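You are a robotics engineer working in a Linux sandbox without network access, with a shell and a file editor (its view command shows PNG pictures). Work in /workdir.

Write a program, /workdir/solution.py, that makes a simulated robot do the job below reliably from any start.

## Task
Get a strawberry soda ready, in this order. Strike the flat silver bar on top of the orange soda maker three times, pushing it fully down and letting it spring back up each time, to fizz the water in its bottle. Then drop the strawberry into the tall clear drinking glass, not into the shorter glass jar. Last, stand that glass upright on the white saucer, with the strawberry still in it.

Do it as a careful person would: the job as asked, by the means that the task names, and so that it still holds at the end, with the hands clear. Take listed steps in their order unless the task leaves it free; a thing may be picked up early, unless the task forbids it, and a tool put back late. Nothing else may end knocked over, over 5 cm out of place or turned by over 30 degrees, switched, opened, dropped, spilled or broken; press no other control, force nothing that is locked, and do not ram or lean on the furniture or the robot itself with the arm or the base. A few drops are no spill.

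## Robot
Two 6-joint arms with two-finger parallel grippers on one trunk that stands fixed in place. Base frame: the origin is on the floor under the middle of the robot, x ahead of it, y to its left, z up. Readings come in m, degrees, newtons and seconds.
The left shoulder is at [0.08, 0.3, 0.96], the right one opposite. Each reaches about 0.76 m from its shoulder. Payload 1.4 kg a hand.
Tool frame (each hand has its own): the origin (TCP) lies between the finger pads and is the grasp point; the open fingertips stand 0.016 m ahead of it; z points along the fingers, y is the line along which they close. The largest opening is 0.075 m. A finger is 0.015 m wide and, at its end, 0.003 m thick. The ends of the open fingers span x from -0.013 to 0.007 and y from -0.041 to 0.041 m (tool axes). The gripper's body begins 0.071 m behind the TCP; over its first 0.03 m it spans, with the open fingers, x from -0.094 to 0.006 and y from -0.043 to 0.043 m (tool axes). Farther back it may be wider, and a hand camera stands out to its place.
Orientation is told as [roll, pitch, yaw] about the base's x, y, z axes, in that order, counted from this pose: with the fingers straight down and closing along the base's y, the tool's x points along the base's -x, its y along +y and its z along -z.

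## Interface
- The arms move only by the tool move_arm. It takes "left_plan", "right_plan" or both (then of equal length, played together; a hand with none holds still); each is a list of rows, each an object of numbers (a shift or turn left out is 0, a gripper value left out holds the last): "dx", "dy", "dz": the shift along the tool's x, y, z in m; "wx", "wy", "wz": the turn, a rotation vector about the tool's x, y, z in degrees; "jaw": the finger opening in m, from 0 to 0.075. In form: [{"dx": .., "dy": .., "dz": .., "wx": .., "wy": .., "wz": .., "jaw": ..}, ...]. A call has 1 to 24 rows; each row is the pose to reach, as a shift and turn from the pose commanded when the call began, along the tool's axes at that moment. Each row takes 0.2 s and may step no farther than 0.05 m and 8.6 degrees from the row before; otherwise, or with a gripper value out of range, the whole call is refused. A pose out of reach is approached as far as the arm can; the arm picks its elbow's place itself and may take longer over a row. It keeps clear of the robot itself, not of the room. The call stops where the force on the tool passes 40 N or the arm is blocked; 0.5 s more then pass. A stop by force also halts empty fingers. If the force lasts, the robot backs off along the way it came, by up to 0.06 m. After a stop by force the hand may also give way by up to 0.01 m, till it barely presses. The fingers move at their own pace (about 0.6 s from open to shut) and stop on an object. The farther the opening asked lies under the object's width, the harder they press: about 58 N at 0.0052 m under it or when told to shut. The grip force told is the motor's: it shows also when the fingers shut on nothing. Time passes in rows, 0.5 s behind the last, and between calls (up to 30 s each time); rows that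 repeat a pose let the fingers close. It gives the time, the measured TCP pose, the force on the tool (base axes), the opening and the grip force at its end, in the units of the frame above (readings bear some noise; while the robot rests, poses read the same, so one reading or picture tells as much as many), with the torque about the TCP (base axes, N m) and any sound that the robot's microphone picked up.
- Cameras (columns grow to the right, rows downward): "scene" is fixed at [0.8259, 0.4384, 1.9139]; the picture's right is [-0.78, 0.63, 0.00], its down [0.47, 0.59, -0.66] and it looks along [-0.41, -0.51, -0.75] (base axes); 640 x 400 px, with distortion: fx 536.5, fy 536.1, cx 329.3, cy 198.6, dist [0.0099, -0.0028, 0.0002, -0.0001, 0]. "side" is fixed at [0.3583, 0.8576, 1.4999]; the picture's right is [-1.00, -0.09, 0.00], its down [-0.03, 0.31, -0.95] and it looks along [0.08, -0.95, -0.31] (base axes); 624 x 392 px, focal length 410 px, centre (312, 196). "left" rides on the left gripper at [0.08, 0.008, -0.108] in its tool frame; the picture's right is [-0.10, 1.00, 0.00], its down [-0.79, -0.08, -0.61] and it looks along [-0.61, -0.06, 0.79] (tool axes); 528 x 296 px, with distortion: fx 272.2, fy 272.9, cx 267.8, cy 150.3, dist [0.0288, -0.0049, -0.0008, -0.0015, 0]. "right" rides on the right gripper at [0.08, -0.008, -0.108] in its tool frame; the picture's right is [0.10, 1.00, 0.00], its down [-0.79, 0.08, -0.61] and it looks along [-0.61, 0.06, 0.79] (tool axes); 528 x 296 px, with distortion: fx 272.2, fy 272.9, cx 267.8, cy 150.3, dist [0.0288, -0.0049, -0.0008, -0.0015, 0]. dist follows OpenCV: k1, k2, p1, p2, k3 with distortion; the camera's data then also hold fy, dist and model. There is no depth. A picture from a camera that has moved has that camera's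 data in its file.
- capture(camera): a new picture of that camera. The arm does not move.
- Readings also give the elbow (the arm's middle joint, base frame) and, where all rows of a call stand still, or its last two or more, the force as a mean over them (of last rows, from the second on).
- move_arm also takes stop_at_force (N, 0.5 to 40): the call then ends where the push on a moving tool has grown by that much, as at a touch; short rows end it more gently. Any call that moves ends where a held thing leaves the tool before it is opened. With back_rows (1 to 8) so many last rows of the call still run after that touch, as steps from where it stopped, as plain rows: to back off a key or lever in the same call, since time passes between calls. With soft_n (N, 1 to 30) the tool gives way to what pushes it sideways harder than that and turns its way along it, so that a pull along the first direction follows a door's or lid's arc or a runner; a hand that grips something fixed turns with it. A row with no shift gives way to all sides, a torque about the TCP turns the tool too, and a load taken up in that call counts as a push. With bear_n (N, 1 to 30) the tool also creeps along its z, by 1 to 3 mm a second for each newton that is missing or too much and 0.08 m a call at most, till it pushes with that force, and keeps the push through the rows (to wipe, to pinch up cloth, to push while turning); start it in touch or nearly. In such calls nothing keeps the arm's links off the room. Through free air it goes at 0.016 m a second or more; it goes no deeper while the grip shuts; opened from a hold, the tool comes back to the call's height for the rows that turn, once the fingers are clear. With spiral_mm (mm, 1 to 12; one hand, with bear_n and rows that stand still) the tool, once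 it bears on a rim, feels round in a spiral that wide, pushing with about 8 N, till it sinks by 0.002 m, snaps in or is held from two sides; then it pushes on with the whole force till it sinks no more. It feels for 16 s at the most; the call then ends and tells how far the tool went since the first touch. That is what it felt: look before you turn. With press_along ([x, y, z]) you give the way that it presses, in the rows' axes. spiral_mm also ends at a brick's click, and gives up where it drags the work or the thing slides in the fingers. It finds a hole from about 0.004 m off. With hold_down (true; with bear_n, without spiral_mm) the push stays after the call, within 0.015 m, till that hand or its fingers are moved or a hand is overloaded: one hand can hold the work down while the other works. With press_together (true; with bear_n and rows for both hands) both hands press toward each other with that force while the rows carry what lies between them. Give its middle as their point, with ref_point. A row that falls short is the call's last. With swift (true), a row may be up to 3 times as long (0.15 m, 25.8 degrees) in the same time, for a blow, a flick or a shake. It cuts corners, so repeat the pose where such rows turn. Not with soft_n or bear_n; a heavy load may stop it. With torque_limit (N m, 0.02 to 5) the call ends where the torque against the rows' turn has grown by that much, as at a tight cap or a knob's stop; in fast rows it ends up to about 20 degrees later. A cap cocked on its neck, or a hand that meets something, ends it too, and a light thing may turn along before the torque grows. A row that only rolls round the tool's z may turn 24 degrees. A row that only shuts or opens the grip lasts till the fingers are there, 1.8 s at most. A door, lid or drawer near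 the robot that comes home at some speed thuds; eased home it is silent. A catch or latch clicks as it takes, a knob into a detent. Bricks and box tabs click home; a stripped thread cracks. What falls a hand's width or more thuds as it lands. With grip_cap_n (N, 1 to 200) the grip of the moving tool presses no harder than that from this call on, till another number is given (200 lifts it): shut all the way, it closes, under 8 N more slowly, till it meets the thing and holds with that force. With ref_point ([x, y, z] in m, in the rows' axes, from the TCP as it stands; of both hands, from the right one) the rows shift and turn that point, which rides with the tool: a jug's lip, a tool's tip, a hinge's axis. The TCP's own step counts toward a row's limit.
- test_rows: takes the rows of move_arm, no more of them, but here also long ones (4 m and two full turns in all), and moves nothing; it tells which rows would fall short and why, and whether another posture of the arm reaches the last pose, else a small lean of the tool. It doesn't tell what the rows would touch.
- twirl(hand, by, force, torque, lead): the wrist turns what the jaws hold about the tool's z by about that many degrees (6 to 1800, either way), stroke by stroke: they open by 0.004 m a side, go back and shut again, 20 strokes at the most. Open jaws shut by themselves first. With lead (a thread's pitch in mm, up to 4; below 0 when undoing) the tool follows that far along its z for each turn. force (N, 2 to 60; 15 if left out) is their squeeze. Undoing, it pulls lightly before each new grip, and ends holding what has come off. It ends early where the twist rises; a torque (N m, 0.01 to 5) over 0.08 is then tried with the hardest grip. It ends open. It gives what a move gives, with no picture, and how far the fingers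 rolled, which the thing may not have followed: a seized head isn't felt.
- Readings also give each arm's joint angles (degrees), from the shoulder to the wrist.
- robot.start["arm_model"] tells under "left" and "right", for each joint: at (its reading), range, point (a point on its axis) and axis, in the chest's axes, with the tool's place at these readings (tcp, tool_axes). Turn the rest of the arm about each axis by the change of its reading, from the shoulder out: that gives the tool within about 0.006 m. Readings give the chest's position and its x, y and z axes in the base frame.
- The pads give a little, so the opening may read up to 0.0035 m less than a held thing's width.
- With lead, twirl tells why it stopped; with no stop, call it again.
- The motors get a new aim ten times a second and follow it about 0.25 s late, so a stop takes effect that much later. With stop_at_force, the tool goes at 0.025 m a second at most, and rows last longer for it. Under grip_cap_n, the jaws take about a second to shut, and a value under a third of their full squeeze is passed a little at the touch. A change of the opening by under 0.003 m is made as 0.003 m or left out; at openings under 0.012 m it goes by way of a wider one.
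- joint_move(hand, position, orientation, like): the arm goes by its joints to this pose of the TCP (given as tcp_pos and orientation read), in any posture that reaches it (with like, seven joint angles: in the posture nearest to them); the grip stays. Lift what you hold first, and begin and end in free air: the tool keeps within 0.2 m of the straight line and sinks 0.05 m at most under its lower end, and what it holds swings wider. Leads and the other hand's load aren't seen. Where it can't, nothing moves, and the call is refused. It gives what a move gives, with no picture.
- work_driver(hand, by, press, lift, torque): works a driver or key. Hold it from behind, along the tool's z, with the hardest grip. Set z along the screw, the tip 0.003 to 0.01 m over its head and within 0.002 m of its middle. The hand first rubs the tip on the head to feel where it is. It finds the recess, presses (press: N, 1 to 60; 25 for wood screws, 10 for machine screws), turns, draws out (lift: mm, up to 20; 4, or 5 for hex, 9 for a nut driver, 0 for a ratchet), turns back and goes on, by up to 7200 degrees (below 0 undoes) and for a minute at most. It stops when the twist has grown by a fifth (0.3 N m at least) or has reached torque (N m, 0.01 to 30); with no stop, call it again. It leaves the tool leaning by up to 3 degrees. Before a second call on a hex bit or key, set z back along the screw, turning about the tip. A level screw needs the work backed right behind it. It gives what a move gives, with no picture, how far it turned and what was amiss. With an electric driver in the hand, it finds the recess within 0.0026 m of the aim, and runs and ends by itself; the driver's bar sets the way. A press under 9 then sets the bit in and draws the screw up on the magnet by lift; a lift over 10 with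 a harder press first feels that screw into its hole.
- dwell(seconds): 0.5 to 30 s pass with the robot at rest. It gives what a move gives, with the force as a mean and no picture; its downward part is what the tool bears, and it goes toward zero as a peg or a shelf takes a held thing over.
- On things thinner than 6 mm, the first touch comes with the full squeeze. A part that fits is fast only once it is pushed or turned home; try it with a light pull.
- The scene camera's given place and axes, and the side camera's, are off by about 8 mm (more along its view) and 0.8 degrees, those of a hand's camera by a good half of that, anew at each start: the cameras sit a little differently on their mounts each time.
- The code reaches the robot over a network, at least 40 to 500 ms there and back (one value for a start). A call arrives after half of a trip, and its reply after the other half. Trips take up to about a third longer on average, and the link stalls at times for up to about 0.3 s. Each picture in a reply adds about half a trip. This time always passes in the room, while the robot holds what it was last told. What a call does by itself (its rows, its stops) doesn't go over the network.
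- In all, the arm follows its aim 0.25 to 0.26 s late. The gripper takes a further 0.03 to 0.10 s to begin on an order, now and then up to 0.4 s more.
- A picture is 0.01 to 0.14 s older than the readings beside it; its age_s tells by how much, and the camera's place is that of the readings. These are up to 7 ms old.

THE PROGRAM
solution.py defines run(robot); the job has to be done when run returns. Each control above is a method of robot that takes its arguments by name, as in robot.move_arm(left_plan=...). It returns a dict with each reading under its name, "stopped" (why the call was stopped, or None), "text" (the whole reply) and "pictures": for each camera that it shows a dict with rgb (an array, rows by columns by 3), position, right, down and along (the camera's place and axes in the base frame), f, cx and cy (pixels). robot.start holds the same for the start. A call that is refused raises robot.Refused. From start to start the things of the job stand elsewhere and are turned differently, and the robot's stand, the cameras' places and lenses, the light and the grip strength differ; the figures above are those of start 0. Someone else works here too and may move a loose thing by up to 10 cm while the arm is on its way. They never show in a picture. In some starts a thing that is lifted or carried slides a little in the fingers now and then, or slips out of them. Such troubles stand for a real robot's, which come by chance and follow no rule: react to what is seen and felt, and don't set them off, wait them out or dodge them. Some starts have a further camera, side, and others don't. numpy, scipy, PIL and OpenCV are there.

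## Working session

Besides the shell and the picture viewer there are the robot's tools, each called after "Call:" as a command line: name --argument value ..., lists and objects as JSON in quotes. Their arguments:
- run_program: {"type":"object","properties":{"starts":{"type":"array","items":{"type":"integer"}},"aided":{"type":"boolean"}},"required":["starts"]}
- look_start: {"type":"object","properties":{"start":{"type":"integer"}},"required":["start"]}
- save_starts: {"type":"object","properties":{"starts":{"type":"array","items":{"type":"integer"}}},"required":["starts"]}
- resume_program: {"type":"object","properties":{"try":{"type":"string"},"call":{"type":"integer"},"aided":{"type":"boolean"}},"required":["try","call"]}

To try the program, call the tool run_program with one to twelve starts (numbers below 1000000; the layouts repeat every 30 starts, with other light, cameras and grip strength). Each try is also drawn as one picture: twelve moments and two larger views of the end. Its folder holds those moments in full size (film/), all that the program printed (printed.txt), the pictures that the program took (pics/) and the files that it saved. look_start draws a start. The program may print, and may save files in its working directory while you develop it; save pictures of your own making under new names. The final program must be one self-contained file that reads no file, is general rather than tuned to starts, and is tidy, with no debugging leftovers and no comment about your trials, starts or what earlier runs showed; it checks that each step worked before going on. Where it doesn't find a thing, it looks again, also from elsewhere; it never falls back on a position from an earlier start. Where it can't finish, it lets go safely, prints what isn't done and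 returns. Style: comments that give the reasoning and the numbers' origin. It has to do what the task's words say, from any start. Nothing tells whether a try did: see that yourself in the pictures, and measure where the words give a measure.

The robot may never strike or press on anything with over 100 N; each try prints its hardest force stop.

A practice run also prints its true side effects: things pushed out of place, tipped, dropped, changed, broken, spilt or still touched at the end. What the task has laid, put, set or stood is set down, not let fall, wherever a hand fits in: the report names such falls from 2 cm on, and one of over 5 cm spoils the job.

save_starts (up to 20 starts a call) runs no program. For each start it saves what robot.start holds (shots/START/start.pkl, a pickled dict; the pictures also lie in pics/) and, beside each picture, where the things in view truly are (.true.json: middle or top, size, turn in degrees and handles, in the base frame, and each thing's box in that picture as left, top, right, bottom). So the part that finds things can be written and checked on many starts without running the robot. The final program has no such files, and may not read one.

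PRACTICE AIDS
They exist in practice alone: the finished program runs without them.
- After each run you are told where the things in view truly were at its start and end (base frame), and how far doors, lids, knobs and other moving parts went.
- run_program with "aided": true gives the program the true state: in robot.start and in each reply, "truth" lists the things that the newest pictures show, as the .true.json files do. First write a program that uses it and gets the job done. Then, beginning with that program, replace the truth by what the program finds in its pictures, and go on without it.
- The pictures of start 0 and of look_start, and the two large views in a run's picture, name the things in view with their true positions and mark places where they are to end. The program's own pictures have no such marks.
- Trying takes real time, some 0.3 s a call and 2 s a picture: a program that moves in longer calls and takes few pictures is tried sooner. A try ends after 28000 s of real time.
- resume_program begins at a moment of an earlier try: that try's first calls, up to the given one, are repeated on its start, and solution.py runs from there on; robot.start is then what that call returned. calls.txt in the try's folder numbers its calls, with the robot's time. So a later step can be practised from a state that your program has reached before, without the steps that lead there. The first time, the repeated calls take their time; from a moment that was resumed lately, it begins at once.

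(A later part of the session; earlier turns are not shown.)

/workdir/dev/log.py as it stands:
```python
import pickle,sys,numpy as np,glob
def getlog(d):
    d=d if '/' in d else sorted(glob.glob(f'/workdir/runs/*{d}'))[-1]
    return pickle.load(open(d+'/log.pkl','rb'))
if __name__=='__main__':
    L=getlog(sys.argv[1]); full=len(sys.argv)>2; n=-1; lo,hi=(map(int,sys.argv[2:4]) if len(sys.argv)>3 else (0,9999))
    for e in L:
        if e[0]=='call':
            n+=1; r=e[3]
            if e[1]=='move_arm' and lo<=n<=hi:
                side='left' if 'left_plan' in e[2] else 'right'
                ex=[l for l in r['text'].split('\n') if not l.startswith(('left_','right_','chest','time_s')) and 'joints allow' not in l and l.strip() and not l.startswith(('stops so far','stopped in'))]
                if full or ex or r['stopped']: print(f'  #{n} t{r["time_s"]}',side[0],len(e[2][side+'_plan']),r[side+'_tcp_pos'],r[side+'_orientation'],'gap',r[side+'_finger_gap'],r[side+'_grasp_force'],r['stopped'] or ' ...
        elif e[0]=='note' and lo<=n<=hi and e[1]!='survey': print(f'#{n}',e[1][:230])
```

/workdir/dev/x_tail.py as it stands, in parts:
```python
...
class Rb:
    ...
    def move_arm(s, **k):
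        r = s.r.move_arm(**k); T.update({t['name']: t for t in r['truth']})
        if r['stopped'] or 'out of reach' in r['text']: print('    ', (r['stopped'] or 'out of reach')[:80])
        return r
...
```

Call:
resume_program --try "033_start52" --call 85 --aided false

```text
start 52: the program ran to its end; ended at 137 s after 12 calls; force stops 0; side effects: berry broken; picture: runs/042_start52/film.png
truly, at the start (base frame, m): soda maker lever middle [0.716, 0.02, 1.245], turned to -0.0 degrees (shut 0.0, open 8.0); strawberry middle [0.5, -0.026, 0.905], turned -40.0 degrees; water glass middle [0.388, -0.132, 0.945], turned 135.0 degrees; saucer middle [0.518, 0.106, 0.902], turned -1.0 degrees; scrub brush middle [0.46, 0.44, 0.925], turned 90.0 degrees; utensil drawer middle [0.55, 0.25, 0.748], slid to 0.0 (shut 0.0, open 0.359); spoon drawer middle [0.551, -0.335, 0.748], slid to 0.0 (shut 0.0, open 0.359); ice bin middle [0.66, -0.344, 0.965], turned -90.0 degrees; ice maker water jug middle [0.659, -0.456, 0.995], turned -90.0 degrees; filtered water jug middle [0.715, 0.3, 0.964], turned -90.0 degrees; gravity water filter middle [0.73, 0.3, 0.989], turned -90.0 degrees; berry bowl middle [0.48, -0.7, 0.916], turned 90.0 degrees; wrap drawer middle [0.545, 0.25, 0.518], slid to 0.0 (shut 0.0, open 0.359)
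truly, at the end (base frame, m): soda maker lever middle [0.715, 0.015, 1.245], turned to -0.0 degrees (shut 0.0, open 8.0); strawberry middle [0.5, -0.028, 0.905], turned -39.0 degrees; water glass middle [0.388, -0.132, 0.945], turned 135.0 degrees; saucer middle [0.518, 0.106, 0.902], turned -1.0 degrees; soda maker bottle middle [0.679, 0.014, 1.012], turned -88.0 degrees; scrub brush middle [0.46, 0.44, 0.925], turned 90.0 degrees; soda maker seal middle [0.68, 0.014, 1.138], slid to -0.0 (shut 0.0, open 0.008); soda maker middle [0.73, 0.016, 1.055], turned -88.0 degrees; utensil drawer middle [0.55, 0.25, 0.748], slid to 0.0 (shut 0.0, open 0.359); yogurt jar middle [0.53, 0.58, 0.933], turned -90.0 degrees; ice bin middle [0.66, -0.344, 0.965], turned -90.0 degrees; water filter tap middle [0.68, 0.267, 1.068], turned to -0.0 degrees (shut 0.0, open 90.0); filtered water jug middle [0.715, 0.3, 0.964], turned -90.0 degrees; gravity water filter middle [0.73, 0.3, 0.989], turned -90.0 degrees; yogurt maker button middle [0.638, 0.53, 0.934], slid to -0.0 (shut 0.0, open 0.004); yogurt starter cup middle [0.5, 0.74, 0.92], turned 90.0 degrees
truly, parts that move: soda maker lever turns from 0 (shut) to 8 (open) degrees: -0 at the start, -0 to -0 on the way, -0 at the end; utensil drawer slides from 0 (shut) to 359 (open) mm: 0 at the start, 0 to 0 on the way, 0 at the end; spoon drawer slides from 0 (shut) to 359 (open) mm: 0 at the start, 0 to 0 on the way, 0 at the end; wrap drawer slides from 0 (shut) to 359 (open) mm: 0 at the start, 0 to 0 on the way, 0 at the end; soda maker seal slides from 0 (shut) to 8 (open) mm: -0 at the start, -0 to -0 on the way, -0 at the end; water filter tap turns from 0 (shut) to 90 (open) degrees: -0 at the start, -0 to -0 on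 the way, -0 at the end; yogurt maker button slides from 0 (shut) to 4 (open) mm: -0 at the start, -0 to -0 on the way, -0 at the end
0.033 t131.7 g33.0 F0.0 [0.4914, -0.035, 0.9094] w45
0.0299 t133.0 g30.0 F0.1 [0.4916, -0.035, 0.9074] w45
0.0268 t133.8 g27.0 F0.1 [0.4906, -0.0356, 0.9075] w45
0.0237 t135.2 g24.2 F6.7 [0.4907, -0.0357, 0.9076] w45
0.0206 t136.0 g21.8 F15.1 [0.4907, -0.0357, 0.9076] w43
0.05 t137.0 g49.8 F0.2 [0.4908, -0.0357, 0.9077] w41
```

```bash
cd /workdir/dev; cat > t66.py <<'EOF'
from log import *
import os
R=[]
for d in sorted(glob.glob('/workdir/runs/0[1-3]*_*')):
    if not os.path.exists(d+'/log.pkl'): continue
    try: L=getlog(d)
    except Exception: continue
    calls=[e for e in L if e[0]=='call']; n=-1
    for e in L:
        if e[0]=='call': n+=1
        elif e[0]=='note' and e[1].startswith('strawberry gap'):
            c=calls[n]; s='left' if 'left_plan' in c[2] else 'right'; r=c[3]; p=calls[n-1][3]
            nxt=[x[3] for x in calls[n+1:n+3] if x[1]=='move_arm']
            if r[s+'_finger_gap']<0.018 or not nxt: continue
            mf=np.array(r.get(s+'_mean force',[np.nan]*3)); 
            R.append((np.linalg.norm(np.array(r[s+'_force'])-mf).round(1), d.split('/')[-1], r[s+'_grasp_force'], r[s+'_finger_gap'], nxt[0][s+'_finger_gap'], nxt[0][s+'_grasp_force'], (np.linalg.norm(np.array(r[s+'_tcp_pos'])-p[s+'_tcp_pos'])*1000).round(1), np.round(r[s+'_force']), round(r['time_s']-p['time_s'],1)))
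R.sort(key=lambda x:-x[0])
for r in R[:14]: print(*r)
print(np.percentile([r[0] for r in R],[10,25,50,75,90]), np.percentile([r[6] for r in R],[10,25,50,75,90,100]))
print('dented: contact width = gap + F/4.5')
R.sort(key=lambda r:r[4]*1000+r[5]/4.5)
for r in R[:16]: print(round(r[4]*1000+r[5]/4.5,1),*r)
print(np.percentile([r[4]*1000+r[5]/4.5 for r in R],[10,25,50,75,90]))
EOF
python3 t66.py
```

```text
16.3 032_start47 2.4 0.0254 0.0254 2.7 2.8 [ 6. 10.  2.] 2.4
11.9 028_start41 5.4 0.0246 0.0246 5.5 1.7 [5. 4. 3.] 2.5
9.0 030_start42 10.9 0.0242 0.023 7.8 0.7 [ 4. -3.  2.] 3.0
8.8 033_start52 12.3 0.0235 0.022 7.0 1.2 [-8. -6.  0.] 2.4
7.3 029_start39 11.1 0.0242 0.0241 6.9 1.8 [-11.  -7.  -0.] 2.5
5.6 014_start29 7.5 0.0243 0.0243 7.3 0.9 [2. 0. 0.] 2.4
5.4 021_start43 3.5 0.0252 0.0235 16.6 2.8 [-3. -4.  1.] 2.4
5.0 012_start27 6.3 0.0245 0.0245 6.4 1.3 [5. 4. 4.] 2.4
4.9 011_start12 4.7 0.0301 0.0301 5.0 3.0 [1. 0. 3.] 2.5
4.9 014_start19 2.7 0.0255 0.0255 2.4 3.2 [ 2. -1.  1.] 2.6
4.7 021_start43 5.8 0.0217 0.0215 5.2 8.5 [-4. -4.  8.] 2.8
4.7 029_start36 5.6 0.0246 0.0246 5.1 3.8 [0. 0. 0.] 2.3
4.6 011_start9 7.4 0.0246 0.0246 6.4 2.2 [ 1.  1. -0.] 3.0
4.6 022_start43 10.9 0.0293 0.0258 5.9 7.8 [-0.  1.  2.] 2.0
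[0.8  1.   1.65 3.   4.6 ] [0.37  0.8   1.5   2.425 3.6   8.5  ]
dented: contact width = gap + F/4.5
0.0 1.5 022_start43 3.0 0.0302 0.0 0.0 4.3 [-3. -1.  1.] 2.3
5.4 1.2 028_start36 5.4 0.0195 0.0 24.3 1.3 [-0.  0. -1.] 2.8
6.2 1.6 029_start36 5.7 0.0242 0.0062 0.0 3.9 [-2.  0.  0.] 2.5
20.5 3.1 029_start32 3.4 0.0197 0.0197 3.7 1.8 [-4. -2.  0.] 2.9
22.7 4.7 021_start43 5.8 0.0217 0.0215 5.2 8.5 [-4. -4.  8.] 2.8
23.4 0.9 028_start36 7.3 0.0218 0.0218 7.0 0.2 [ 1.  0. -1.] 2.5
23.6 8.8 033_start52 12.3 0.0235 0.022 7.0 1.2 [-8. -6.  0.] 2.4
24.1 1.0 030_start39 3.1 0.0235 0.0235 2.7 1.7 [-3.  1.  0.] 2.7
24.4 0.9 029_start36 4.5 0.0234 0.0234 4.7 3.6 [-2.  0. -0.] 2.5
24.5 4.1 030_start44 15.1 0.0221 0.0231 6.3 2.0 [ 1.  1. -0.] 3.2
24.6 2.2 028_start36 3.5 0.0238 0.0238 3.8 0.6 [0. 1. 1.] 2.5
24.7 9.0 030_start42 10.9 0.0242 0.023 7.8 0.7 [ 4. -3.  2.] 3.0
24.8 0.8 029_start39 16.8 0.0227 0.0234 6.1 3.3 [ 4. -0.  1.] 3.0
24.8 2.5 028_start43 4.1 0.0238 0.0238 4.6 3.1 [-2. -3.  0.] 2.6
25.0 3.0 014_start22 4.8 0.0238 0.0238 5.2 1.6 [-4. -2. -1.] 2.6
25.2 0.8 022_start40 5.9 0.0239 0.0239 6.0 4.0 [ 4. -3.  0.] 2.7
[24.80222222 25.76388889 25.99444444 26.125      27.29777778]
```

```bash
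cd /workdir && cat > solution.py <<'EOF'
import numpy as np
def run(robot):
    s = 'left' if robot.start['left_tcp_pos'][2] < 0.95 else 'right'
    def mv(jaw, n=1, **k):
        return robot.move_arm(**{s + '_plan': [{'jaw': jaw}] * n}, **k)
    def f(r): return f"t{r['time_s']} g{r[s + '_finger_gap'] * 1000:.1f} F{r[s + '_grasp_force']:.1f} {r[s + '_tcp_pos']} {r[s + '_orientation']} {r[s + '_force']} {r.get(s + '_mean force')} {r[s + '_joint angles']}"
    print(f(robot.start))
    for j in range(14):
        print(f(robot.move_arm(**{s + '_plan': [{'dx': 0}]})))
    print(f(mv(0, grip_cap_n=4)))
    print(f(robot.dwell(seconds=0.5)))
    mv(0.05)
EOF
```

```text
(no output)
```

Call:
resume_program --try "033_start52" --call 85 --aided false

```text
start 52: the program ran to its end; ended at 146 s after 17 calls; force stops 0; side effects: none; picture: runs/043_start52/film.png
truly, at the start (base frame, m): soda maker lever middle [0.716, 0.02, 1.245], turned to -0.0 degrees (shut 0.0, open 8.0); strawberry middle [0.5, -0.026, 0.905], turned -40.0 degrees; water glass middle [0.388, -0.132, 0.945], turned 135.0 degrees; saucer middle [0.518, 0.106, 0.902], turned -1.0 degrees; scrub brush middle [0.46, 0.44, 0.925], turned 90.0 degrees; utensil drawer middle [0.55, 0.25, 0.748], slid to 0.0 (shut 0.0, open 0.359); spoon drawer middle [0.551, -0.335, 0.748], slid to 0.0 (shut 0.0, open 0.359); ice bin middle [0.66, -0.344, 0.965], turned -90.0 degrees; ice maker water jug middle [0.659, -0.456, 0.995], turned -90.0 degrees; filtered water jug middle [0.715, 0.3, 0.964], turned -90.0 degrees; gravity water filter middle [0.73, 0.3, 0.989], turned -90.0 degrees; berry bowl middle [0.48, -0.7, 0.916], turned 90.0 degrees; wrap drawer middle [0.545, 0.25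, 0.518], slid to 0.0 (shut 0.0, open 0.359)
truly, at the end (base frame, m): soda maker lever middle [0.715, 0.015, 1.245], turned to -0.0 degrees (shut 0.0, open 8.0); strawberry middle [0.5, -0.028, 0.905], turned -39.0 degrees; water glass middle [0.388, -0.132, 0.945], turned 135.0 degrees; saucer middle [0.518, 0.106, 0.902], turned -1.0 degrees; soda maker bottle middle [0.679, 0.014, 1.012], turned -88.0 degrees; scrub brush middle [0.46, 0.44, 0.925], turned 90.0 degrees; soda maker seal middle [0.68, 0.014, 1.138], slid to -0.0 (shut 0.0, open 0.008); soda maker middle [0.73, 0.016, 1.055], turned -88.0 degrees; utensil drawer middle [0.55, 0.25, 0.748], slid to 0.0 (shut 0.0, open 0.359); yogurt jar middle [0.53, 0.58, 0.933], turned -90.0 degrees; ice bin middle [0.66, -0.344, 0.965], turned -90.0 degrees; water filter tap middle [0.68, 0.267, 1.068], turned to -0.0 degrees (shut 0.0, open 90.0); filtered water jug middle [0.715, 0.3, 0.964], turned -90.0 degrees; gravity water filter middle [0.73, 0.3, 0.989], turned -90.0 degrees; yogurt maker button middle [0.638, 0.53, 0.934], slid to -0.0 (shut 0.0, open 0.004); yogurt starter cup middle [0.5, 0.74, 0.92], turned 90.0 degrees
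truly, parts that move: soda maker lever turns from 0 (shut) to 8 (open) degrees: -0 at the start, -0 to -0 on the way, -0 at the end; utensil drawer slides from 0 (shut) to 359 (open) mm: 0 at the start, 0 to 0 on the way, 0 at the end; spoon drawer slides from 0 (shut) to 359 (open) mm: 0 at the start, 0 to 0 on the way, 0 at the end; wrap drawer slides from 0 (shut) to 359 (open) mm: 0 at the start, 0 to 0 on the way, 0 at the end; soda maker seal slides from 0 (shut) to 8 (open) mm: -0 at the start, -0 to -0 on the way, -0 at the end; water filter tap turns from 0 (shut) to 90 (open) degrees: -0 at the start, -0 to -0 on the way, -0 at the end; yogurt maker button slides from 0 (shut) to 4 (open) mm: -0 at the start, -0 to -0 on the way, -0 at the end
t130.7 g50.0 F0.1 [0.4917, -0.0351, 0.9076] [0.1, -20.4, 2.0] [-5.1, -2.2, -2.1] None [32.5, 48.3, 0.0, 52.3, 61.6, 100.1, 28.9]
t131.4 g50.0 F0.1 [0.4917, -0.0351, 0.9076] [0.1, -20.4, 2.0] [-4.6, -2.3, -1.2] [-3.94, -2.92, -1.49] [32.5, 48.3, 0.0, 52.3, 61.6, 100.1, 28.9]
t132.2 g50.0 F0.1 [0.4917, -0.0351, 0.9076] [0.1, -20.4, 2.0] [-4.4, -2.8, -1.0] [-4.39, -2.58, -1.15] [32.5, 48.3, 0.0, 52.3, 61.6, 100.1, 28.9]
t132.9 g50.0 F0.1 [0.4918, -0.0351, 0.9076] [0.1, -20.4, 2.0] [-4.8, -2.7, -0.4] [-4.05, -2.74, -1.37] [32.5, 48.3, 0.0, 52.3, 61.6, 100.1, 28.9]
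t133.7 g50.0 F0.1 [0.4918, -0.0351, 0.9077] [0.1, -20.4, 2.0] [-4.1, -1.6, -1.7] [-4.15, -2.59, -1.1] [32.5, 48.3, 0.0, 52.3, 61.6, 100.1, 28.9]
t134.5 g50.0 F0.1 [0.4918, -0.0351, 0.9077] [0.1, -20.4, 2.0] [-4.5, -2.5, -0.5] [-3.82, -2.54, -1.51] [32.5, 48.3, 0.0, 52.3, 61.6, 100.1, 28.9]
t135.2 g50.0 F0.1 [0.4918, -0.0351, 0.9077] [0.1, -20.4, 2.0] [-4.3, -2.2, -0.3] [-4.25, -2.06, -1.34] [32.5, 48.3, 0.0, 52.3, 61.6, 100.1, 28.9]
t136.0 g50.0 F0.0 [0.4919, -0.0351, 0.9077] [0.1, -20.4, 2.0] [-3.8, -3.2, -0.9] [-4.23, -2.42, -1.39] [32.5, 48.4, 0.0, 52.3, 61.6, 100.1, 28.9]
t136.7 g50.0 F0.0 [0.4919, -0.0351, 0.9077] [0.1, -20.4, 2.0] [-3.2, -1.9, -1.6] [-4.17, -1.96, -0.74] [32.5, 48.4, 0.0, 52.3, 61.6, 100.1, 28.9]
t137.5 g50.0 F0.0 [0.4919, -0.0351, 0.9078] [0.1, -20.4, 2.0] [-3.7, -1.3, -1.0] [-4.3, -2.31, -1.0] [32.5, 48.4, 0.0, 52.3, 61.6, 100.1, 28.9]
t138.2 g50.0 F0.1 [0.4919, -0.0351, 0.9078] [0.1, -20.4, 2.0] [-4.1, -1.8, -1.3] [-4.06, -2.46, -1.32] [32.4, 48.4, 0.0, 52.2, 61.6, 100.1, 28.9]
t139.0 g50.0 F0.2 [0.4919, -0.0351, 0.9078] [0.1, -20.4, 2.0] [-3.6, -1.8, -1.6] [-3.71, -2.49, -0.97] [32.4, 48.4, 0.0, 52.2, 61.6, 100.1, 28.9]
t139.7 g50.0 F0.1 [0.492, -0.0351, 0.9078] [0.1, -20.4, 2.0] [-3.4, -2.8, -0.8] [-3.67, -2.02, -0.96] [32.4, 48.4, 0.0, 52.2, 61.6, 100.1, 28.9]
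t140.5 g50.0 F0.0 [0.492, -0.0351, 0.9078] [0.1, -20.4, 2.0] [-3.3, -2.8, -1.0] [-3.95, -2.13, -0.9] [32.4, 48.4, 0.0, 52.2, 61.6, 100.1, 28.9]
t141.2 g50.0 F0.1 [0.492, -0.0351, 0.9078] [0.1, -20.4, 2.0] [-3.4, -1.5, -1.1] [-3.49, -2.15, -1.09] [32.4, 48.4, 0.0, 52.2, 61.6, 100.1, 28.9]
t143.6 g25.4 F2.7 [0.4906, -0.0357, 0.9078] [-0.1, -20.2, 2.1] [-4.0, -2.1, -0.4] [-3.5, -2.36, -0.77] [32.5, 48.4, 0.0, 52.1, 61.9, 100.1, 28.9]
t144.6 g25.4 F2.5 [0.4906, -0.0357, 0.9078] [-0.1, -20.2, 2.1] [-4.3, -2.6, 0.2] [-3.18, -2.29, -0.06] [32.5, 48.4, 0.0, 52.1, 61.9, 100.1, 28.9]
```

```bash
cd /workdir && cat > solution.py <<'EOF'
import numpy as np
def run(robot):
    s = 'left' if robot.start['left_tcp_pos'][2] < 0.95 else 'right'
    def mv(jaw, n=1, **k):
        return robot.move_arm(**{s + '_plan': [{'jaw': jaw}] * n}, **k)
    p0 = np.array(robot.start[s + '_tcp_pos']); t = [robot.start['time_s']]
    def f(r):
        dt = r['time_s'] - t[0]; t[0] = r['time_s']
        v = np.linalg.norm(np.array(r[s + '_force']) - r.get(s + '_mean force', np.nan))
        return f"{dt:.1f} g{r[s + '_finger_gap'] * 1000:.1f} F{r[s + '_grasp_force']:.1f} {((r[s + '_tcp_pos'] - p0) * 1000).round().astype(int).tolist()} v{v:.0f}"
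    robot.dwell(seconds=0.7)
    for k in range(20):
        print(f(mv(0.0, grip_cap_n=4)), '|', f(robot.dwell(seconds=0.5)), '|', f(mv(0.05)))
EOF
```

```text
(no output)
```

Call:
resume_program --try "033_start52" --call 85 --aided false

```text
start 52: the program ran to its end; ended at 223 s after 61 calls; force stops 0; side effects: berry broken; picture: runs/044_start52/film.png
truly, at the start (base frame, m): soda maker lever middle [0.716, 0.02, 1.245], turned to -0.0 degrees (shut 0.0, open 8.0); strawberry middle [0.5, -0.026, 0.905], turned -40.0 degrees; water glass middle [0.388, -0.132, 0.945], turned 135.0 degrees; saucer middle [0.518, 0.106, 0.902], turned -1.0 degrees; scrub brush middle [0.46, 0.44, 0.925], turned 90.0 degrees; utensil drawer middle [0.55, 0.25, 0.748], slid to 0.0 (shut 0.0, open 0.359); spoon drawer middle [0.551, -0.335, 0.748], slid to 0.0 (shut 0.0, open 0.359); ice bin middle [0.66, -0.344, 0.965], turned -90.0 degrees; ice maker water jug middle [0.659, -0.456, 0.995], turned -90.0 degrees; filtered water jug middle [0.715, 0.3, 0.964], turned -90.0 degrees; gravity water filter middle [0.73, 0.3, 0.989], turned -90.0 degrees; berry bowl middle [0.48, -0.7, 0.916], turned 90.0 degrees; wrap drawer middle [0.545, 0.25, 0.518], slid to 0.0 (shut 0.0, open 0.359)
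truly, at the end (base frame, m): soda maker lever middle [0.715, 0.015, 1.245], turned to -0.0 degrees (shut 0.0, open 8.0); strawberry middle [0.498, -0.029, 0.905], turned -39.0 degrees; water glass middle [0.388, -0.132, 0.945], turned 135.0 degrees; saucer middle [0.518, 0.106, 0.902], turned -1.0 degrees; soda maker bottle middle [0.679, 0.014, 1.012], turned -88.0 degrees; scrub brush middle [0.46, 0.44, 0.925], turned 90.0 degrees; soda maker seal middle [0.68, 0.014, 1.138], slid to -0.0 (shut 0.0, open 0.008); soda maker middle [0.73, 0.016, 1.055], turned -88.0 degrees; utensil drawer middle [0.55, 0.25, 0.748], slid to 0.0 (shut 0.0, open 0.359); yogurt jar middle [0.53, 0.58, 0.933], turned -90.0 degrees; ice bin middle [0.66, -0.344, 0.965], turned -90.0 degrees; water filter tap middle [0.68, 0.267, 1.068], turned to -0.0 degrees (shut 0.0, open 90.0); filtered water jug middle [0.715, 0.3, 0.964], turned -90.0 degrees; gravity water filter middle [0.73, 0.3, 0.989], turned -90.0 degrees; yogurt maker button middle [0.638, 0.53, 0.934], slid to -0.0 (shut 0.0, open 0.004); yogurt starter cup middle [0.5, 0.74, 0.92], turned 90.0 degrees
truly, parts that move: soda maker lever turns from 0 (shut) to 8 (open) degrees: -0 at the start, -0 to -0 on the way, -0 at the end; utensil drawer slides from 0 (shut) to 359 (open) mm: 0 at the start, 0 to 0 on the way, 0 at the end; spoon drawer slides from 0 (shut) to 359 (open) mm: 0 at the start, 0 to 0 on the way, 0 at the end; wrap drawer slides from 0 (shut) to 359 (open) mm: 0 at the start, 0 to 0 on the way, 0 at the end; soda maker seal slides from 0 (shut) to 8 (open) mm: -0 at the start, -0 to -0 on the way, -0 at the end; water filter tap turns from 0 (shut) to 90 (open) degrees: -0 at the start, -0 to -0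 on the way, -0 at the end; yogurt maker button slides from 0 (shut) to 4 (open) mm: -0 at the start, -0 to -0 on the way, -0 at the end
3.6 g25.4 F2.8 [0, 0, 0] v3 | 1.0 g25.4 F3.0 [0, 0, 0] v1 | 1.0 g50.4 F0.1 [0, 0, 0] v2
2.3 g23.8 F11.3 [0, 0, 0] v1 | 1.1 g22.6 F6.6 [0, 0, 0] v1 | 0.9 g49.4 F0.2 [0, 0, 0] v1
2.6 g22.6 F5.3 [0, 0, 0] v2 | 1.0 g22.6 F6.0 [0, 0, 0] v2 | 1.0 g49.6 F0.1 [0, 0, 0] v0
2.5 g22.7 F5.8 [0, 0, 0] v1 | 1.1 g22.7 F6.5 [0, 0, 0] v1 | 0.9 g49.7 F0.0 [0, 0, 0] v1
2.4 g23.3 F3.5 [0, 0, 0] v0 | 1.0 g23.3 F3.7 [0, 0, 0] v1 | 1.0 g50.3 F0.0 [0, 0, 0] v0
3.4 g22.1 F6.5 [0, 0, 0] v1 | 1.0 g22.1 F6.2 [0, 0, 0] v1 | 1.0 g50.2 F0.1 [0, 0, 0] v1
2.5 g22.7 F3.5 [0, 0, 0] v1 | 1.1 g22.7 F3.8 [0, 0, 0] v1 | 0.9 g49.7 F0.1 [0, 0, 0] v2
2.6 g22.6 F4.8 [0, 0, 0] v1 | 1.0 g22.6 F4.8 [0, 0, 0] v0 | 1.0 g49.4 F0.1 [0, 0, 0] v1
2.5 g22.4 F4.8 [0, 0, 0] v1 | 1.1 g22.4 F5.4 [0, 0, 0] v1 | 0.9 g50.4 F0.0 [0, 0, 0] v1
2.6 g22.9 F2.9 [0, 0, -2] v1 | 1.0 g22.9 F3.0 [0, 0, -2] v1 | 1.0 g49.9 F0.1 [0, -1, -2] v2
2.5 g22.6 F4.0 [0, 0, -1] v2 | 1.1 g22.6 F3.8 [0, 0, -1] v1 | 0.9 g49.4 F0.0 [0, 0, -1] v1
2.6 g23.0 F2.3 [-1, -1, -1] v1 | 1.0 g23.0 F2.6 [-1, -1, -1] v1 | 1.0 g50.0 F0.0 [-1, -1, -1] v1
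2.5 g21.8 F8.0 [-1, -1, 1] v6 | 1.1 g21.8 F8.3 [-1, -1, 1] v1 | 0.9 g49.8 F0.0 [-1, -1, 1] v1
2.6 g22.4 F3.6 [-1, -1, 1] v1 | 1.0 g22.4 F3.6 [-1, -1, 1] v1 | 1.0 g50.4 F0.1 [-1, -1, 1] v1
2.5 g22.9 F2.5 [0, -1, -1] v1 | 1.1 g22.9 F2.5 [0, -1, -1] v1 | 0.9 g49.9 F0.0 [0, 0, -1] v2
2.6 g22.6 F3.8 [0, 0, -1] v1 | 1.0 g22.6 F3.4 [0, 0, -1] v2 | 1.0 g49.4 F0.1 [0, 0, -1] v1
2.5 g22.3 F4.9 [0, -1, -1] v1 | 1.1 g22.3 F4.4 [0, -1, -1] v1 | 0.9 g50.3 F0.1 [0, 0, -1] v1
2.6 g21.8 F7.1 [0, -1, -1] v1 | 1.0 g21.8 F6.7 [0, -1, -1] v1 | 1.0 g49.9 F0.1 [-1, -1, -1] v0
2.5 g22.6 F3.8 [0, -1, 0] v1 | 1.1 g22.6 F3.9 [0, -1, 0] v0 | 0.9 g50.5 F0.0 [0, -1, 0] v1
2.6 g22.9 F2.6 [0, -1, 0] v1 | 1.0 g22.9 F2.5 [0, -1, 0] v1 | 1.0 g49.9 F0.1 [-1, -1, -1] v1
```

```bash
cd /workdir && cat > solution.py <<'EOF'
import numpy as np
def run(robot):
    s = 'left' if robot.start['left_tcp_pos'][2] < 0.95 else 'right'
    def mv(jaw, n=1, **k):
        return robot.move_arm(**{s + '_plan': [{'jaw': jaw}] * n}, **k)
    t = [robot.start['time_s']]
    def f(r):
        dt = r['time_s'] - t[0]; t[0] = r['time_s']
        return f"{dt:.1f} {r[s + '_finger_gap'] * 1000:.1f}/{r[s + '_grasp_force']:.1f}"
    for cap in (1, 2):
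        print('cap', cap)
        for k in range(30):
            a = f(mv(0.0, grip_cap_n=cap)); b = f(robot.dwell(seconds=2))[4:]
            c = f(mv(0.05 - 0.0002 * (k % 10) if k > 9 else 0.05))[4:8]
            print(a, b, '|', c, end=' > ' if k % 3 < 2 else '\n')
EOF
```

```text
(no output)
```

Call:
resume_program --try "033_start52" --call 85 --aided false

```text
start 52: the program ran to its end; ended at 496 s after 180 calls; force stops 0; side effects: berry broken; picture: runs/045_start52/film.png
truly, at the start (base frame, m): soda maker lever middle [0.716, 0.02, 1.245], turned to -0.0 degrees (shut 0.0, open 8.0); strawberry middle [0.5, -0.026, 0.905], turned -40.0 degrees; water glass middle [0.388, -0.132, 0.945], turned 135.0 degrees; saucer middle [0.518, 0.106, 0.902], turned -1.0 degrees; scrub brush middle [0.46, 0.44, 0.925], turned 90.0 degrees; utensil drawer middle [0.55, 0.25, 0.748], slid to 0.0 (shut 0.0, open 0.359); spoon drawer middle [0.551, -0.335, 0.748], slid to 0.0 (shut 0.0, open 0.359); ice bin middle [0.66, -0.344, 0.965], turned -90.0 degrees; ice maker water jug middle [0.659, -0.456, 0.995], turned -90.0 degrees; filtered water jug middle [0.715, 0.3, 0.964], turned -90.0 degrees; gravity water filter middle [0.73, 0.3, 0.989], turned -90.0 degrees; berry bowl middle [0.48, -0.7, 0.916], turned 90.0 degrees; wrap drawer middle [0.545, 0.25, 0.518], slid to 0.0 (shut 0.0, open 0.359)
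truly, at the end (base frame, m): soda maker lever middle [0.715, 0.015, 1.245], turned to -0.0 degrees (shut 0.0, open 8.0); strawberry middle [0.5, -0.029, 0.905], turned -37.0 degrees; water glass middle [0.388, -0.132, 0.945], turned 135.0 degrees; saucer middle [0.518, 0.106, 0.902], turned -1.0 degrees; soda maker bottle middle [0.679, 0.014, 1.012], turned -88.0 degrees; scrub brush middle [0.46, 0.44, 0.925], turned 90.0 degrees; soda maker seal middle [0.68, 0.014, 1.138], slid to -0.0 (shut 0.0, open 0.008); soda maker middle [0.73, 0.016, 1.055], turned -88.0 degrees; utensil drawer middle [0.55, 0.25, 0.748], slid to 0.0 (shut 0.0, open 0.359); yogurt jar middle [0.53, 0.58, 0.933], turned -90.0 degrees; ice bin middle [0.66, -0.344, 0.965], turned -90.0 degrees; water filter tap middle [0.68, 0.267, 1.068], turned to -0.0 degrees (shut 0.0, open 90.0); filtered water jug middle [0.715, 0.3, 0.964], turned -90.0 degrees; gravity water filter middle [0.73, 0.3, 0.989], turned -90.0 degrees; yogurt maker button middle [0.638, 0.53, 0.934], slid to -0.0 (shut 0.0, open 0.004); yogurt starter cup middle [0.5, 0.74, 0.92], turned 90.0 degrees
truly, parts that move: soda maker lever turns from 0 (shut) to 8 (open) degrees: -0 at the start, -0 to -0 on the way, -0 at the end; utensil drawer slides from 0 (shut) to 359 (open) mm: 0 at the start, 0 to 0 on the way, 0 at the end; spoon drawer slides from 0 (shut) to 359 (open) mm: 0 at the start, 0 to 0 on the way, 0 at the end; wrap drawer slides from 0 (shut) to 359 (open) mm: 0 at the start, 0 to 0 on the way, 0 at the end; soda maker seal slides from 0 (shut) to 8 (open) mm: -0 at the start, -0 to -0 on the way, -0 at the end; water filter tap turns from 0 (shut) to 90 (open) degrees: -0 at the start, -0 to -0 on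 the way, -0 at the end; yogurt maker button slides from 0 (shut) to 4 (open) mm: -0 at the start, -0 to -0 on the way, -0 at the end
cap 1
2.4 25.4/1.8 25.4/2.6 | 50.4 > 2.4 25.7/2.0 25.7/2.6 | 49.7 > 2.4 26.0/1.8 26.0/1.7 | 50.0
2.4 25.4/2.4 25.4/2.9 | 50.5 > 2.3 25.8/1.9 25.8/2.4 | 49.8 > 2.2 26.0/1.6 26.0/1.6 | 50.0
2.3 25.4/2.5 25.4/2.6 | 50.5 > 2.6 23.8/17.5 22.9/5.6 | 49.9 > 3.1 22.4/7.2 22.7/5.6 | 49.7
2.5 23.4/3.5 23.4/3.6 | 50.4 > 2.6 23.2/3.9 23.2/4.6 | 50.2 > 2.5 22.9/4.6 22.9/5.0 | 49.9
2.6 22.8/5.9 22.8/4.5 | 49.8 > 2.5 22.8/5.3 22.8/5.5 | 49.8 > 2.4 23.3/3.8 23.3/2.8 | 49.3
2.9 21.8/13.0 22.1/6.4 | 49.1 > 2.5 21.1/16.9 21.5/5.5 | 48.5 > 2.6 20.4/17.0 21.1/5.1 | 48.1
2.5 21.7/3.2 21.7/3.2 | 48.7 > 2.4 22.1/1.9 22.1/2.0 | 48.1 > 3.2 20.9/6.8 21.2/5.7 | 50.2
2.7 20.0/16.3 20.6/6.1 | 49.6 > 3.3 20.6/7.4 20.8/6.0 | 49.8 > 2.8 20.6/5.6 20.6/5.4 | 49.7
2.6 22.0/1.4 22.0/2.1 | 49.0 > 2.5 22.2/1.2 22.2/1.4 | 49.2 > 2.4 22.4/1.5 22.4/1.2 | 48.4
2.5 21.8/2.0 21.8/2.4 | 48.8 > 2.4 22.0/1.7 22.0/1.2 | 48.0 > 2.5 21.5/2.7 21.5/3.1 | 48.5
cap 2
2.4 21.8/1.3 21.8/2.0 | 49.8 > 2.5 20.8/5.4 20.8/6.2 | 49.8 > 2.6 22.1/1.3 22.1/1.0 | 50.2
2.7 20.9/4.6 20.9/5.2 | 49.9 > 2.8 20.8/5.4 20.8/4.7 | 49.8 > 2.5 20.6/5.2 20.6/5.4 | 49.7
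2.6 20.6/5.6 20.6/5.4 | 49.7 > 2.7 20.6/5.8 20.6/5.4 | 49.7 > 2.6 20.6/5.8 20.6/4.9 | 49.7
2.5 20.6/5.7 20.6/5.5 | 49.7 > 2.6 20.6/5.5 20.6/5.4 | 49.7 > 2.5 20.6/5.5 20.6/5.5 | 49.7
2.5 20.6/5.3 20.6/5.2 | 49.7 > 2.5 20.6/5.7 20.6/5.4 | 49.7 > 2.8 20.6/5.3 20.6/5.1 | 48.7
2.6 22.0/1.5 22.0/1.9 | 49.0 > 2.8 21.4/3.0 21.4/2.8 | 48.4 > 2.5 21.8/2.6 21.8/1.8 | 48.8
2.6 22.0/1.9 22.0/1.3 | 48.0 > 2.5 21.5/2.8 21.5/2.7 | 48.5 > 2.4 21.8/1.6 21.8/1.8 | 49.8
2.5 20.6/5.2 20.6/5.2 | 49.7 > 2.8 20.6/5.9 20.6/5.2 | 49.7 > 2.5 20.6/5.5 20.6/5.3 | 49.7
2.8 20.6/5.8 20.6/5.6 | 48.7 > 2.5 22.0/1.7 22.0/1.1 | 49.0 > 2.4 20.9/9.5 20.6/7.1 | 48.6
2.5 21.8/1.2 21.8/1.9 | 49.0 > 2.6 20.2/12.2 20.6/6.6 | 48.7 > 2.5 21.2/3.5 21.2/3.8 | 48.2
```

```bash
cd /workdir && cat > solution.py <<'EOF'
import numpy as np
def run(robot):
    s = 'left' if robot.start['left_tcp_pos'][2] < 0.95 else 'right'
    def mv(jaw, n=1, **k):
        return robot.move_arm(**{s + '_plan': [{'jaw': jaw}] * n}, **k)
    t = [robot.start['time_s']]
    def f(r):
        dt = r['time_s'] - t[0]; t[0] = r['time_s']
        return f"{dt:.1f} {r[s + '_finger_gap'] * 1000:.1f}/{r[s + '_grasp_force']:.1f}"
    for cap in (6,):
        print('cap', cap)
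        for k in range(45):
            a = f(mv(0.0, grip_cap_n=cap)); b = f(robot.dwell(seconds=1))[4:]
            d = f(mv(0.075, grip_cap_n=200))[4:8]
            c = f(mv(0.05))[4:8]
            print(a, b, '|', c, end=' > ' if k % 3 < 2 else '\n')
EOF
```

```text
(no output)
```

Call:
resume_program --try "033_start52" --call 85 --aided false

```text
start 52: the program ran to its end; ended at 408 s after 180 calls; force stops 0; side effects: none; picture: runs/046_start52/film.png
truly, at the start (base frame, m): soda maker lever middle [0.716, 0.02, 1.245], turned to -0.0 degrees (shut 0.0, open 8.0); strawberry middle [0.5, -0.026, 0.905], turned -40.0 degrees; water glass middle [0.388, -0.132, 0.945], turned 135.0 degrees; saucer middle [0.518, 0.106, 0.902], turned -1.0 degrees; scrub brush middle [0.46, 0.44, 0.925], turned 90.0 degrees; utensil drawer middle [0.55, 0.25, 0.748], slid to 0.0 (shut 0.0, open 0.359); spoon drawer middle [0.551, -0.335, 0.748], slid to 0.0 (shut 0.0, open 0.359); ice bin middle [0.66, -0.344, 0.965], turned -90.0 degrees; ice maker water jug middle [0.659, -0.456, 0.995], turned -90.0 degrees; filtered water jug middle [0.715, 0.3, 0.964], turned -90.0 degrees; gravity water filter middle [0.73, 0.3, 0.989], turned -90.0 degrees; berry bowl middle [0.48, -0.7, 0.916], turned 90.0 degrees; wrap drawer middle [0.545, 0.25, 0.518], slid to 0.0 (shut 0.0, open 0.359)
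truly, at the end (base frame, m): soda maker lever middle [0.715, 0.015, 1.245], turned to -0.0 degrees (shut 0.0, open 8.0); strawberry middle [0.499, -0.028, 0.905], turned -40.0 degrees; water glass middle [0.388, -0.132, 0.945], turned 135.0 degrees; saucer middle [0.518, 0.106, 0.902], turned -1.0 degrees; soda maker bottle middle [0.679, 0.014, 1.012], turned -88.0 degrees; scrub brush middle [0.46, 0.44, 0.925], turned 90.0 degrees; soda maker seal middle [0.68, 0.014, 1.138], slid to -0.0 (shut 0.0, open 0.008); soda maker middle [0.73, 0.016, 1.055], turned -88.0 degrees; utensil drawer middle [0.55, 0.25, 0.748], slid to 0.0 (shut 0.0, open 0.359); yogurt jar middle [0.53, 0.58, 0.933], turned -90.0 degrees; ice bin middle [0.66, -0.344, 0.965], turned -90.0 degrees; water filter tap middle [0.68, 0.267, 1.068], turned to -0.0 degrees (shut 0.0, open 90.0); filtered water jug middle [0.715, 0.3, 0.964], turned -90.0 degrees; gravity water filter middle [0.73, 0.3, 0.989], turned -90.0 degrees; yogurt maker button middle [0.638, 0.53, 0.934], slid to -0.0 (shut 0.0, open 0.004); yogurt starter cup middle [0.5, 0.74, 0.92], turned 90.0 degrees
truly, parts that move: soda maker lever turns from 0 (shut) to 8 (open) degrees: -0 at the start, -0 to -0 on the way, -0 at the end; utensil drawer slides from 0 (shut) to 359 (open) mm: 0 at the start, 0 to 0 on the way, 0 at the end; spoon drawer slides from 0 (shut) to 359 (open) mm: 0 at the start, 0 to 0 on the way, 0 at the end; wrap drawer slides from 0 (shut) to 359 (open) mm: 0 at the start, 0 to 0 on the way, 0 at the end; soda maker seal slides from 0 (shut) to 8 (open) mm: -0 at the start, -0 to -0 on the way, -0 at the end; water filter tap turns from 0 (shut) to 90 (open) degrees: -0 at the start, -0 to -0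 on the way, -0 at the end; yogurt maker button slides from 0 (shut) to 4 (open) mm: -0 at the start, -0 to -0 on the way, -0 at the end
cap 6
2.5 24.0/8.8 24.0/8.9 | 50.0 > 2.5 23.9/8.3 23.9/7.5 | 50.0 > 2.3 24.0/8.4 24.0/8.4 | 50.0
2.9 23.8/7.0 23.8/7.5 | 49.7 > 2.6 23.6/7.7 23.6/8.1 | 49.7 > 2.6 23.6/7.0 23.6/7.5 | 49.8
2.6 23.6/7.8 23.6/7.7 | 49.8 > 2.6 23.8/7.3 23.8/7.6 | 49.6 > 2.6 23.5/8.5 23.5/7.8 | 50.5
2.6 23.8/6.2 23.8/6.0 | 50.0 > 2.6 23.8/6.9 23.8/6.9 | 49.4 > 2.6 23.5/8.3 23.5/8.9 | 49.8
2.6 23.6/7.6 23.6/7.9 | 49.6 > 2.6 23.5/8.5 23.5/9.0 | 49.8 > 2.6 23.6/7.2 23.6/8.0 | 49.6
2.6 23.6/7.8 23.6/7.4 | 49.9 > 2.6 23.6/7.2 23.6/8.0 | 50.0 > 2.4 24.1/5.0 24.1/5.0 | 50.0
2.6 24.0/5.5 24.0/5.5 | 50.0 > 2.6 23.8/6.8 23.8/6.9 | 49.8 > 2.6 23.6/7.2 23.6/7.2 | 49.8
2.6 23.9/5.5 23.9/6.2 | 50.0 > 2.4 24.0/5.5 24.0/5.7 | 50.0 > 2.6 23.8/6.9 23.8/6.5 | 50.0
2.4 24.0/5.9 24.0/5.5 | 50.0 > 2.6 24.0/5.2 24.0/5.6 | 50.0 > 2.4 24.1/4.7 24.1/5.2 | 50.0
2.4 24.0/5.8 24.0/5.6 | 50.0 > 2.3 24.0/5.2 24.0/5.2 | 49.6 > 2.3 23.8/6.2 23.9/5.9 | 50.0
2.5 24.1/5.2 24.1/5.2 | 50.0 > 2.3 24.0/5.1 24.0/5.1 | 50.0 > 2.3 24.0/6.0 24.0/5.7 | 50.0
2.3 24.0/5.5 24.0/5.8 | 50.0 > 2.3 24.0/5.9 24.0/5.5 | 49.6 > 2.5 23.5/8.4 23.5/8.6 | 49.6
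2.6 23.5/8.2 23.5/8.8 | 49.7 > 2.6 23.6/8.1 23.6/7.6 | 49.6 > 2.4 23.9/6.5 23.9/6.0 | 49.9
2.4 24.0/5.0 24.0/5.2 | 50.0 > 2.5 24.0/4.9 24.0/5.4 | 49.9 > 2.6 24.0/5.4 24.0/6.0 | 50.0
2.4 24.0/5.3 24.0/5.7 | 49.8 > 2.4 23.9/5.4 23.9/5.1 | 49.9 > 2.4 24.0/5.3 24.0/5.1 | 50.0
```

```bash
cd /workdir && cat > solution.py <<'EOF'
import numpy as np
def run(robot):
    s = 'left' if robot.start['left_tcp_pos'][2] < 0.95 else 'right'
    def mv(jaw, n=1, **k):
        return robot.move_arm(**{s + '_plan': [{'jaw': jaw}] * n}, **k)
    t = [robot.start['time_s']]
    def f(r):
        dt = r['time_s'] - t[0]; t[0] = r['time_s']
        return f"{dt:.1f} {r[s + '_finger_gap'] * 1000:.1f}/{r[s + '_grasp_force']:.1f}"
    cap = 5 if robot.start[s + '_tcp_pos'][0] > 0.47 else 6
    print('cap', cap)
    for k in range(48):
        a = mv(0.0, grip_cap_n=cap); fa = f(a); b = robot.dwell(seconds=1); fb = f(b)[4:]
        f(mv(0.05 - 0.0003 * (k % 7), grip_cap_n=200))
        print(fa, fb if abs(a[s + '_finger_gap'] - b[s + '_finger_gap']) > 0.00015 else '', end='| ' if k % 8 < 7 else '\n')
EOF
```

```text
(no output)
```

Call:
resume_program --try "033_start52" --call 85

```text
start 52: the program ran to its end; ended at 368 s after 144 calls; force stops 0; side effects: none; picture: runs/047_start52/film.png
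truly, at the start (base frame, m): soda maker lever middle [0.716, 0.02, 1.245], turned to -0.0 degrees (shut 0.0, open 8.0); strawberry middle [0.5, -0.026, 0.905], turned -40.0 degrees; water glass middle [0.388, -0.132, 0.945], turned 135.0 degrees; saucer middle [0.518, 0.106, 0.902], turned -1.0 degrees; scrub brush middle [0.46, 0.44, 0.925], turned 90.0 degrees; utensil drawer middle [0.55, 0.25, 0.748], slid to 0.0 (shut 0.0, open 0.359); spoon drawer middle [0.551, -0.335, 0.748], slid to 0.0 (shut 0.0, open 0.359); ice bin middle [0.66, -0.344, 0.965], turned -90.0 degrees; ice maker water jug middle [0.659, -0.456, 0.995], turned -90.0 degrees; filtered water jug middle [0.715, 0.3, 0.964], turned -90.0 degrees; gravity water filter middle [0.73, 0.3, 0.989], turned -90.0 degrees; berry bowl middle [0.48, -0.7, 0.916], turned 90.0 degrees; wrap drawer middle [0.545, 0.25, 0.518], slid to 0.0 (shut 0.0, open 0.359)
truly, at the end (base frame, m): soda maker lever middle [0.715, 0.015, 1.245], turned to -0.0 degrees (shut 0.0, open 8.0); strawberry middle [0.498, -0.028, 0.905], turned -38.0 degrees; water glass middle [0.388, -0.132, 0.945], turned 135.0 degrees; saucer middle [0.518, 0.106, 0.902], turned -1.0 degrees; soda maker bottle middle [0.679, 0.014, 1.012], turned -88.0 degrees; scrub brush middle [0.46, 0.44, 0.925], turned 90.0 degrees; soda maker seal middle [0.68, 0.014, 1.138], slid to -0.0 (shut 0.0, open 0.008); soda maker middle [0.73, 0.016, 1.055], turned -88.0 degrees; utensil drawer middle [0.55, 0.25, 0.748], slid to 0.0 (shut 0.0, open 0.359); yogurt jar middle [0.53, 0.58, 0.933], turned -90.0 degrees; ice bin middle [0.66, -0.344, 0.965], turned -90.0 degrees; water filter tap middle [0.68, 0.267, 1.068], turned to -0.0 degrees (shut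 0.0, open 90.0); filtered water jug middle [0.715, 0.3, 0.964], turned -90.0 degrees; gravity water filter middle [0.73, 0.3, 0.989], turned -90.0 degrees; yogurt maker button middle [0.638, 0.53, 0.934], slid to -0.0 (shut 0.0, open 0.004); yogurt starter cup middle [0.5, 0.74, 0.92], turned 90.0 degrees
truly, parts that move: soda maker lever turns from 0 (shut) to 8 (open) degrees: -0 at the start, -0 to -0 on the way, -0 at the end; utensil drawer slides from 0 (shut) to 359 (open) mm: 0 at the start, 0 to 0 on the way, 0 at the end; spoon drawer slides from 0 (shut) to 359 (open) mm: 0 at the start, 0 to 0 on the way, 0 at the end; wrap drawer slides from 0 (shut) to 359 (open) mm: 0 at the start, 0 to 0 on the way, 0 at the end; soda maker seal slides from 0 (shut) to 8 (open) mm: -0 at the start, -0 to -0 on the way, -0 at the end; water filter tap turns from 0 (shut) to 90 (open) degrees: -0 at the start, -0 to -0 on the way, -0 at the end; yogurt maker button slides from 0 (shut) to 4 (open) mm: -0 at the start, -0 to -0 on the way, -0 at the end
cap 5
2.4 23.9/8.7 | 2.4 23.5/12.2 23.3/5.9| 2.3 23.0/7.8 | 2.9 23.0/7.0 | 2.3 22.9/7.8 | 2.4 22.9/8.4 | 2.3 23.3/6.6 | 2.4 23.9/3.6 
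2.5 23.8/4.4 | 2.6 23.5/4.5 | 2.5 23.4/5.1 | 2.4 23.4/5.8 | 2.3 23.2/7.6 | 2.4 23.8/3.4 | 2.3 23.5/4.6 | 2.6 23.4/5.0 
2.5 23.0/6.7 | 2.6 22.9/7.9 | 2.3 23.2/6.0 | 2.8 22.9/7.9 | 2.5 22.8/8.8 | 2.4 23.6/4.4 | 2.3 23.4/4.7 | 2.3 23.3/4.7 
2.6 23.0/7.0 | 2.4 23.2/5.6 | 2.6 22.9/7.7 | 2.3 23.2/6.1 | 2.2 22.9/7.0 | 2.5 23.2/6.1 | 2.4 23.9/3.3 | 2.5 23.2/5.8 
2.6 22.9/7.1 | 2.3 23.2/6.4 | 2.4 23.8/4.0 | 2.5 22.8/8.3 | 2.4 23.6/4.4 | 2.5 23.4/5.2 | 2.4 23.4/5.5 | 2.3 23.3/5.0 
2.4 23.2/6.7 | 2.3 22.9/8.0 | 2.4 23.6/4.2 | 2.5 23.2/6.5 | 2.6 23.2/5.7 | 2.5 23.0/7.9 | 2.4 22.8/9.0 | 2.3 23.2/6.9
```

Call:
resume_program --try "033_start50" --call 89

```text
start 50: the program ran to its end; ended at 386 s after 144 calls; force stops 0; side effects: none; picture: runs/048_start50/film.png
truly, at the start (base frame, m): soda maker lever middle [0.666, -0.03, 1.245], turned to -0.0 degrees (shut 0.0, open 8.0); strawberry middle [0.437, -0.009, 0.905], turned 101.0 degrees; water glass middle [0.431, -0.117, 0.945], turned 21.0 degrees; saucer middle [0.397, 0.204, 0.902], turned 101.0 degrees; scrub brush middle [0.41, 0.39, 0.925], turned 90.0 degrees; yogurt jar middle [0.48, 0.53, 0.933], turned -90.0 degrees; ice maker button middle [0.576, -0.51, 1.15], slid to -0.0 (shut 0.0, open 0.004); utensil drawer middle [0.5, 0.2, 0.748], slid to 0.0 (shut 0.0, open 0.359); berry bowl middle [0.43, -0.75, 0.916], turned 90.0 degrees; filtered water jug middle [0.665, 0.25, 0.964], turned -90.0 degrees; ice maker water jug middle [0.609, -0.506, 0.995], turned -90.0 degrees; gravity water filter middle [0.68, 0.25, 0.989], turned -90.0 degrees; water filter crock middle [0.68, 0.25, 1.143], turned -90.0 degrees; spoon drawer middle [0.501, -0.385, 0.748], slid to 0.0 (shut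 0.0, open 0.359); ice bin middle [0.61, -0.394, 0.965], turned -90.0 degrees; yogurt starter cup middle [0.45, 0.69, 0.92], turned 90.0 degrees
truly, at the end (base frame, m): soda maker lever middle [0.666, -0.03, 1.245], turned to -0.0 degrees (shut 0.0, open 8.0); strawberry middle [0.434, -0.01, 0.905], turned 93.0 degrees; water glass middle [0.431, -0.117, 0.945], turned 21.0 degrees; saucer middle [0.397, 0.204, 0.902], turned 101.0 degrees; soda maker bottle middle [0.63, -0.03, 1.012], turned -90.0 degrees; scrub brush middle [0.41, 0.39, 0.925], turned 90.0 degrees; utensil drawer middle [0.5, 0.2, 0.748], slid to 0.0 (shut 0.0, open 0.359); yogurt jar middle [0.48, 0.53, 0.933], turned -90.0 degrees; soda maker seal middle [0.63, -0.03, 1.138], slid to -0.0 (shut 0.0, open 0.008); soda maker middle [0.68, -0.03, 1.055], turned -90.0 degrees; filtered water jug middle [0.665, 0.25, 0.964], turned -90.0 degrees; yogurt starter cup middle [0.45, 0.69, 0.92], turned 90.0 degrees; gravity water filter middle [0.68, 0.25, 0.989], turned -90.0 degrees; yogurt maker button middle [0.588, 0.48, 0.934], slid to -0.0 (shut 0.0, open 0.004); spoon drawer middle [0.501, -0.385, 0.748], slid to 0.0 (shut 0.0, open 0.359); ice bin middle [0.61, -0.394, 0.965], turned -90.0 degrees
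truly, parts that move: soda maker lever turns from 0 (shut) to 8 (open) degrees: -0 at the start, -0 to -0 on the way, -0 at the end; ice maker button slides from 0 (shut) to 4 (open) mm: -0 at the start, -0 to -0 on the way, -0 at the end; utensil drawer slides from 0 (shut) to 359 (open) mm: 0 at the start, 0 to 0 on the way, 0 at the end; spoon drawer slides from 0 (shut) to 359 (open) mm: 0 at the start, 0 to 0 on the way, 0 at the end; soda maker seal slides from 0 (shut) to 8 (open) mm: -0 at the start, -0 to -0 on the way, -0 at the end; yogurt maker button slides from 0 (shut) to 4 (open) mm: -0 at the start, -0 to -0 on the way, -0 at the end
cap 6
2.6 24.0/9.7 | 2.6 24.0/9.7 | 2.4 24.0/10.0 | 2.4 24.8/4.9 | 2.4 24.6/4.9 | 2.4 24.6/5.1 | 2.4 24.6/5.5 | 3.1 21.8/16.3 
2.6 21.8/7.8 | 2.6 22.4/3.7 | 2.5 21.6/9.9 | 2.9 22.4/4.7 | 2.4 21.6/10.5 | 2.6 22.4/5.7 | 2.6 21.8/7.7 | 2.6 22.4/4.1 
2.6 22.4/5.4 | 2.6 21.6/9.8 | 2.5 21.6/10.1 | 2.6 22.0/7.0 | 2.7 22.0/6.4 | 2.4 22.0/6.6 | 2.6 21.8/7.6 | 2.6 21.8/8.7 
2.6 21.6/9.8 | 2.6 22.0/7.0 | 2.6 22.2/5.5 | 2.6 22.2/6.2 | 2.4 22.2/5.9 | 2.6 21.8/7.9 | 2.8 21.6/9.6 | 3.3 21.8/7.5 
2.6 22.4/4.4 | 2.6 21.8/6.9 | 2.4 22.4/5.0 | 2.6 22.2/6.1 | 2.6 21.8/7.3 | 2.8 21.6/8.3 | 2.5 21.2/18.5 21.8/7.0| 2.7 22.0/6.2 
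2.5 22.6/4.4 | 2.6 22.4/5.5 | 2.7 22.4/5.4 | 2.6 21.8/7.8 | 2.8 21.6/9.1 | 2.6 22.4/4.2 | 2.6 22.4/5.6 | 2.7 22.4/5.3
```

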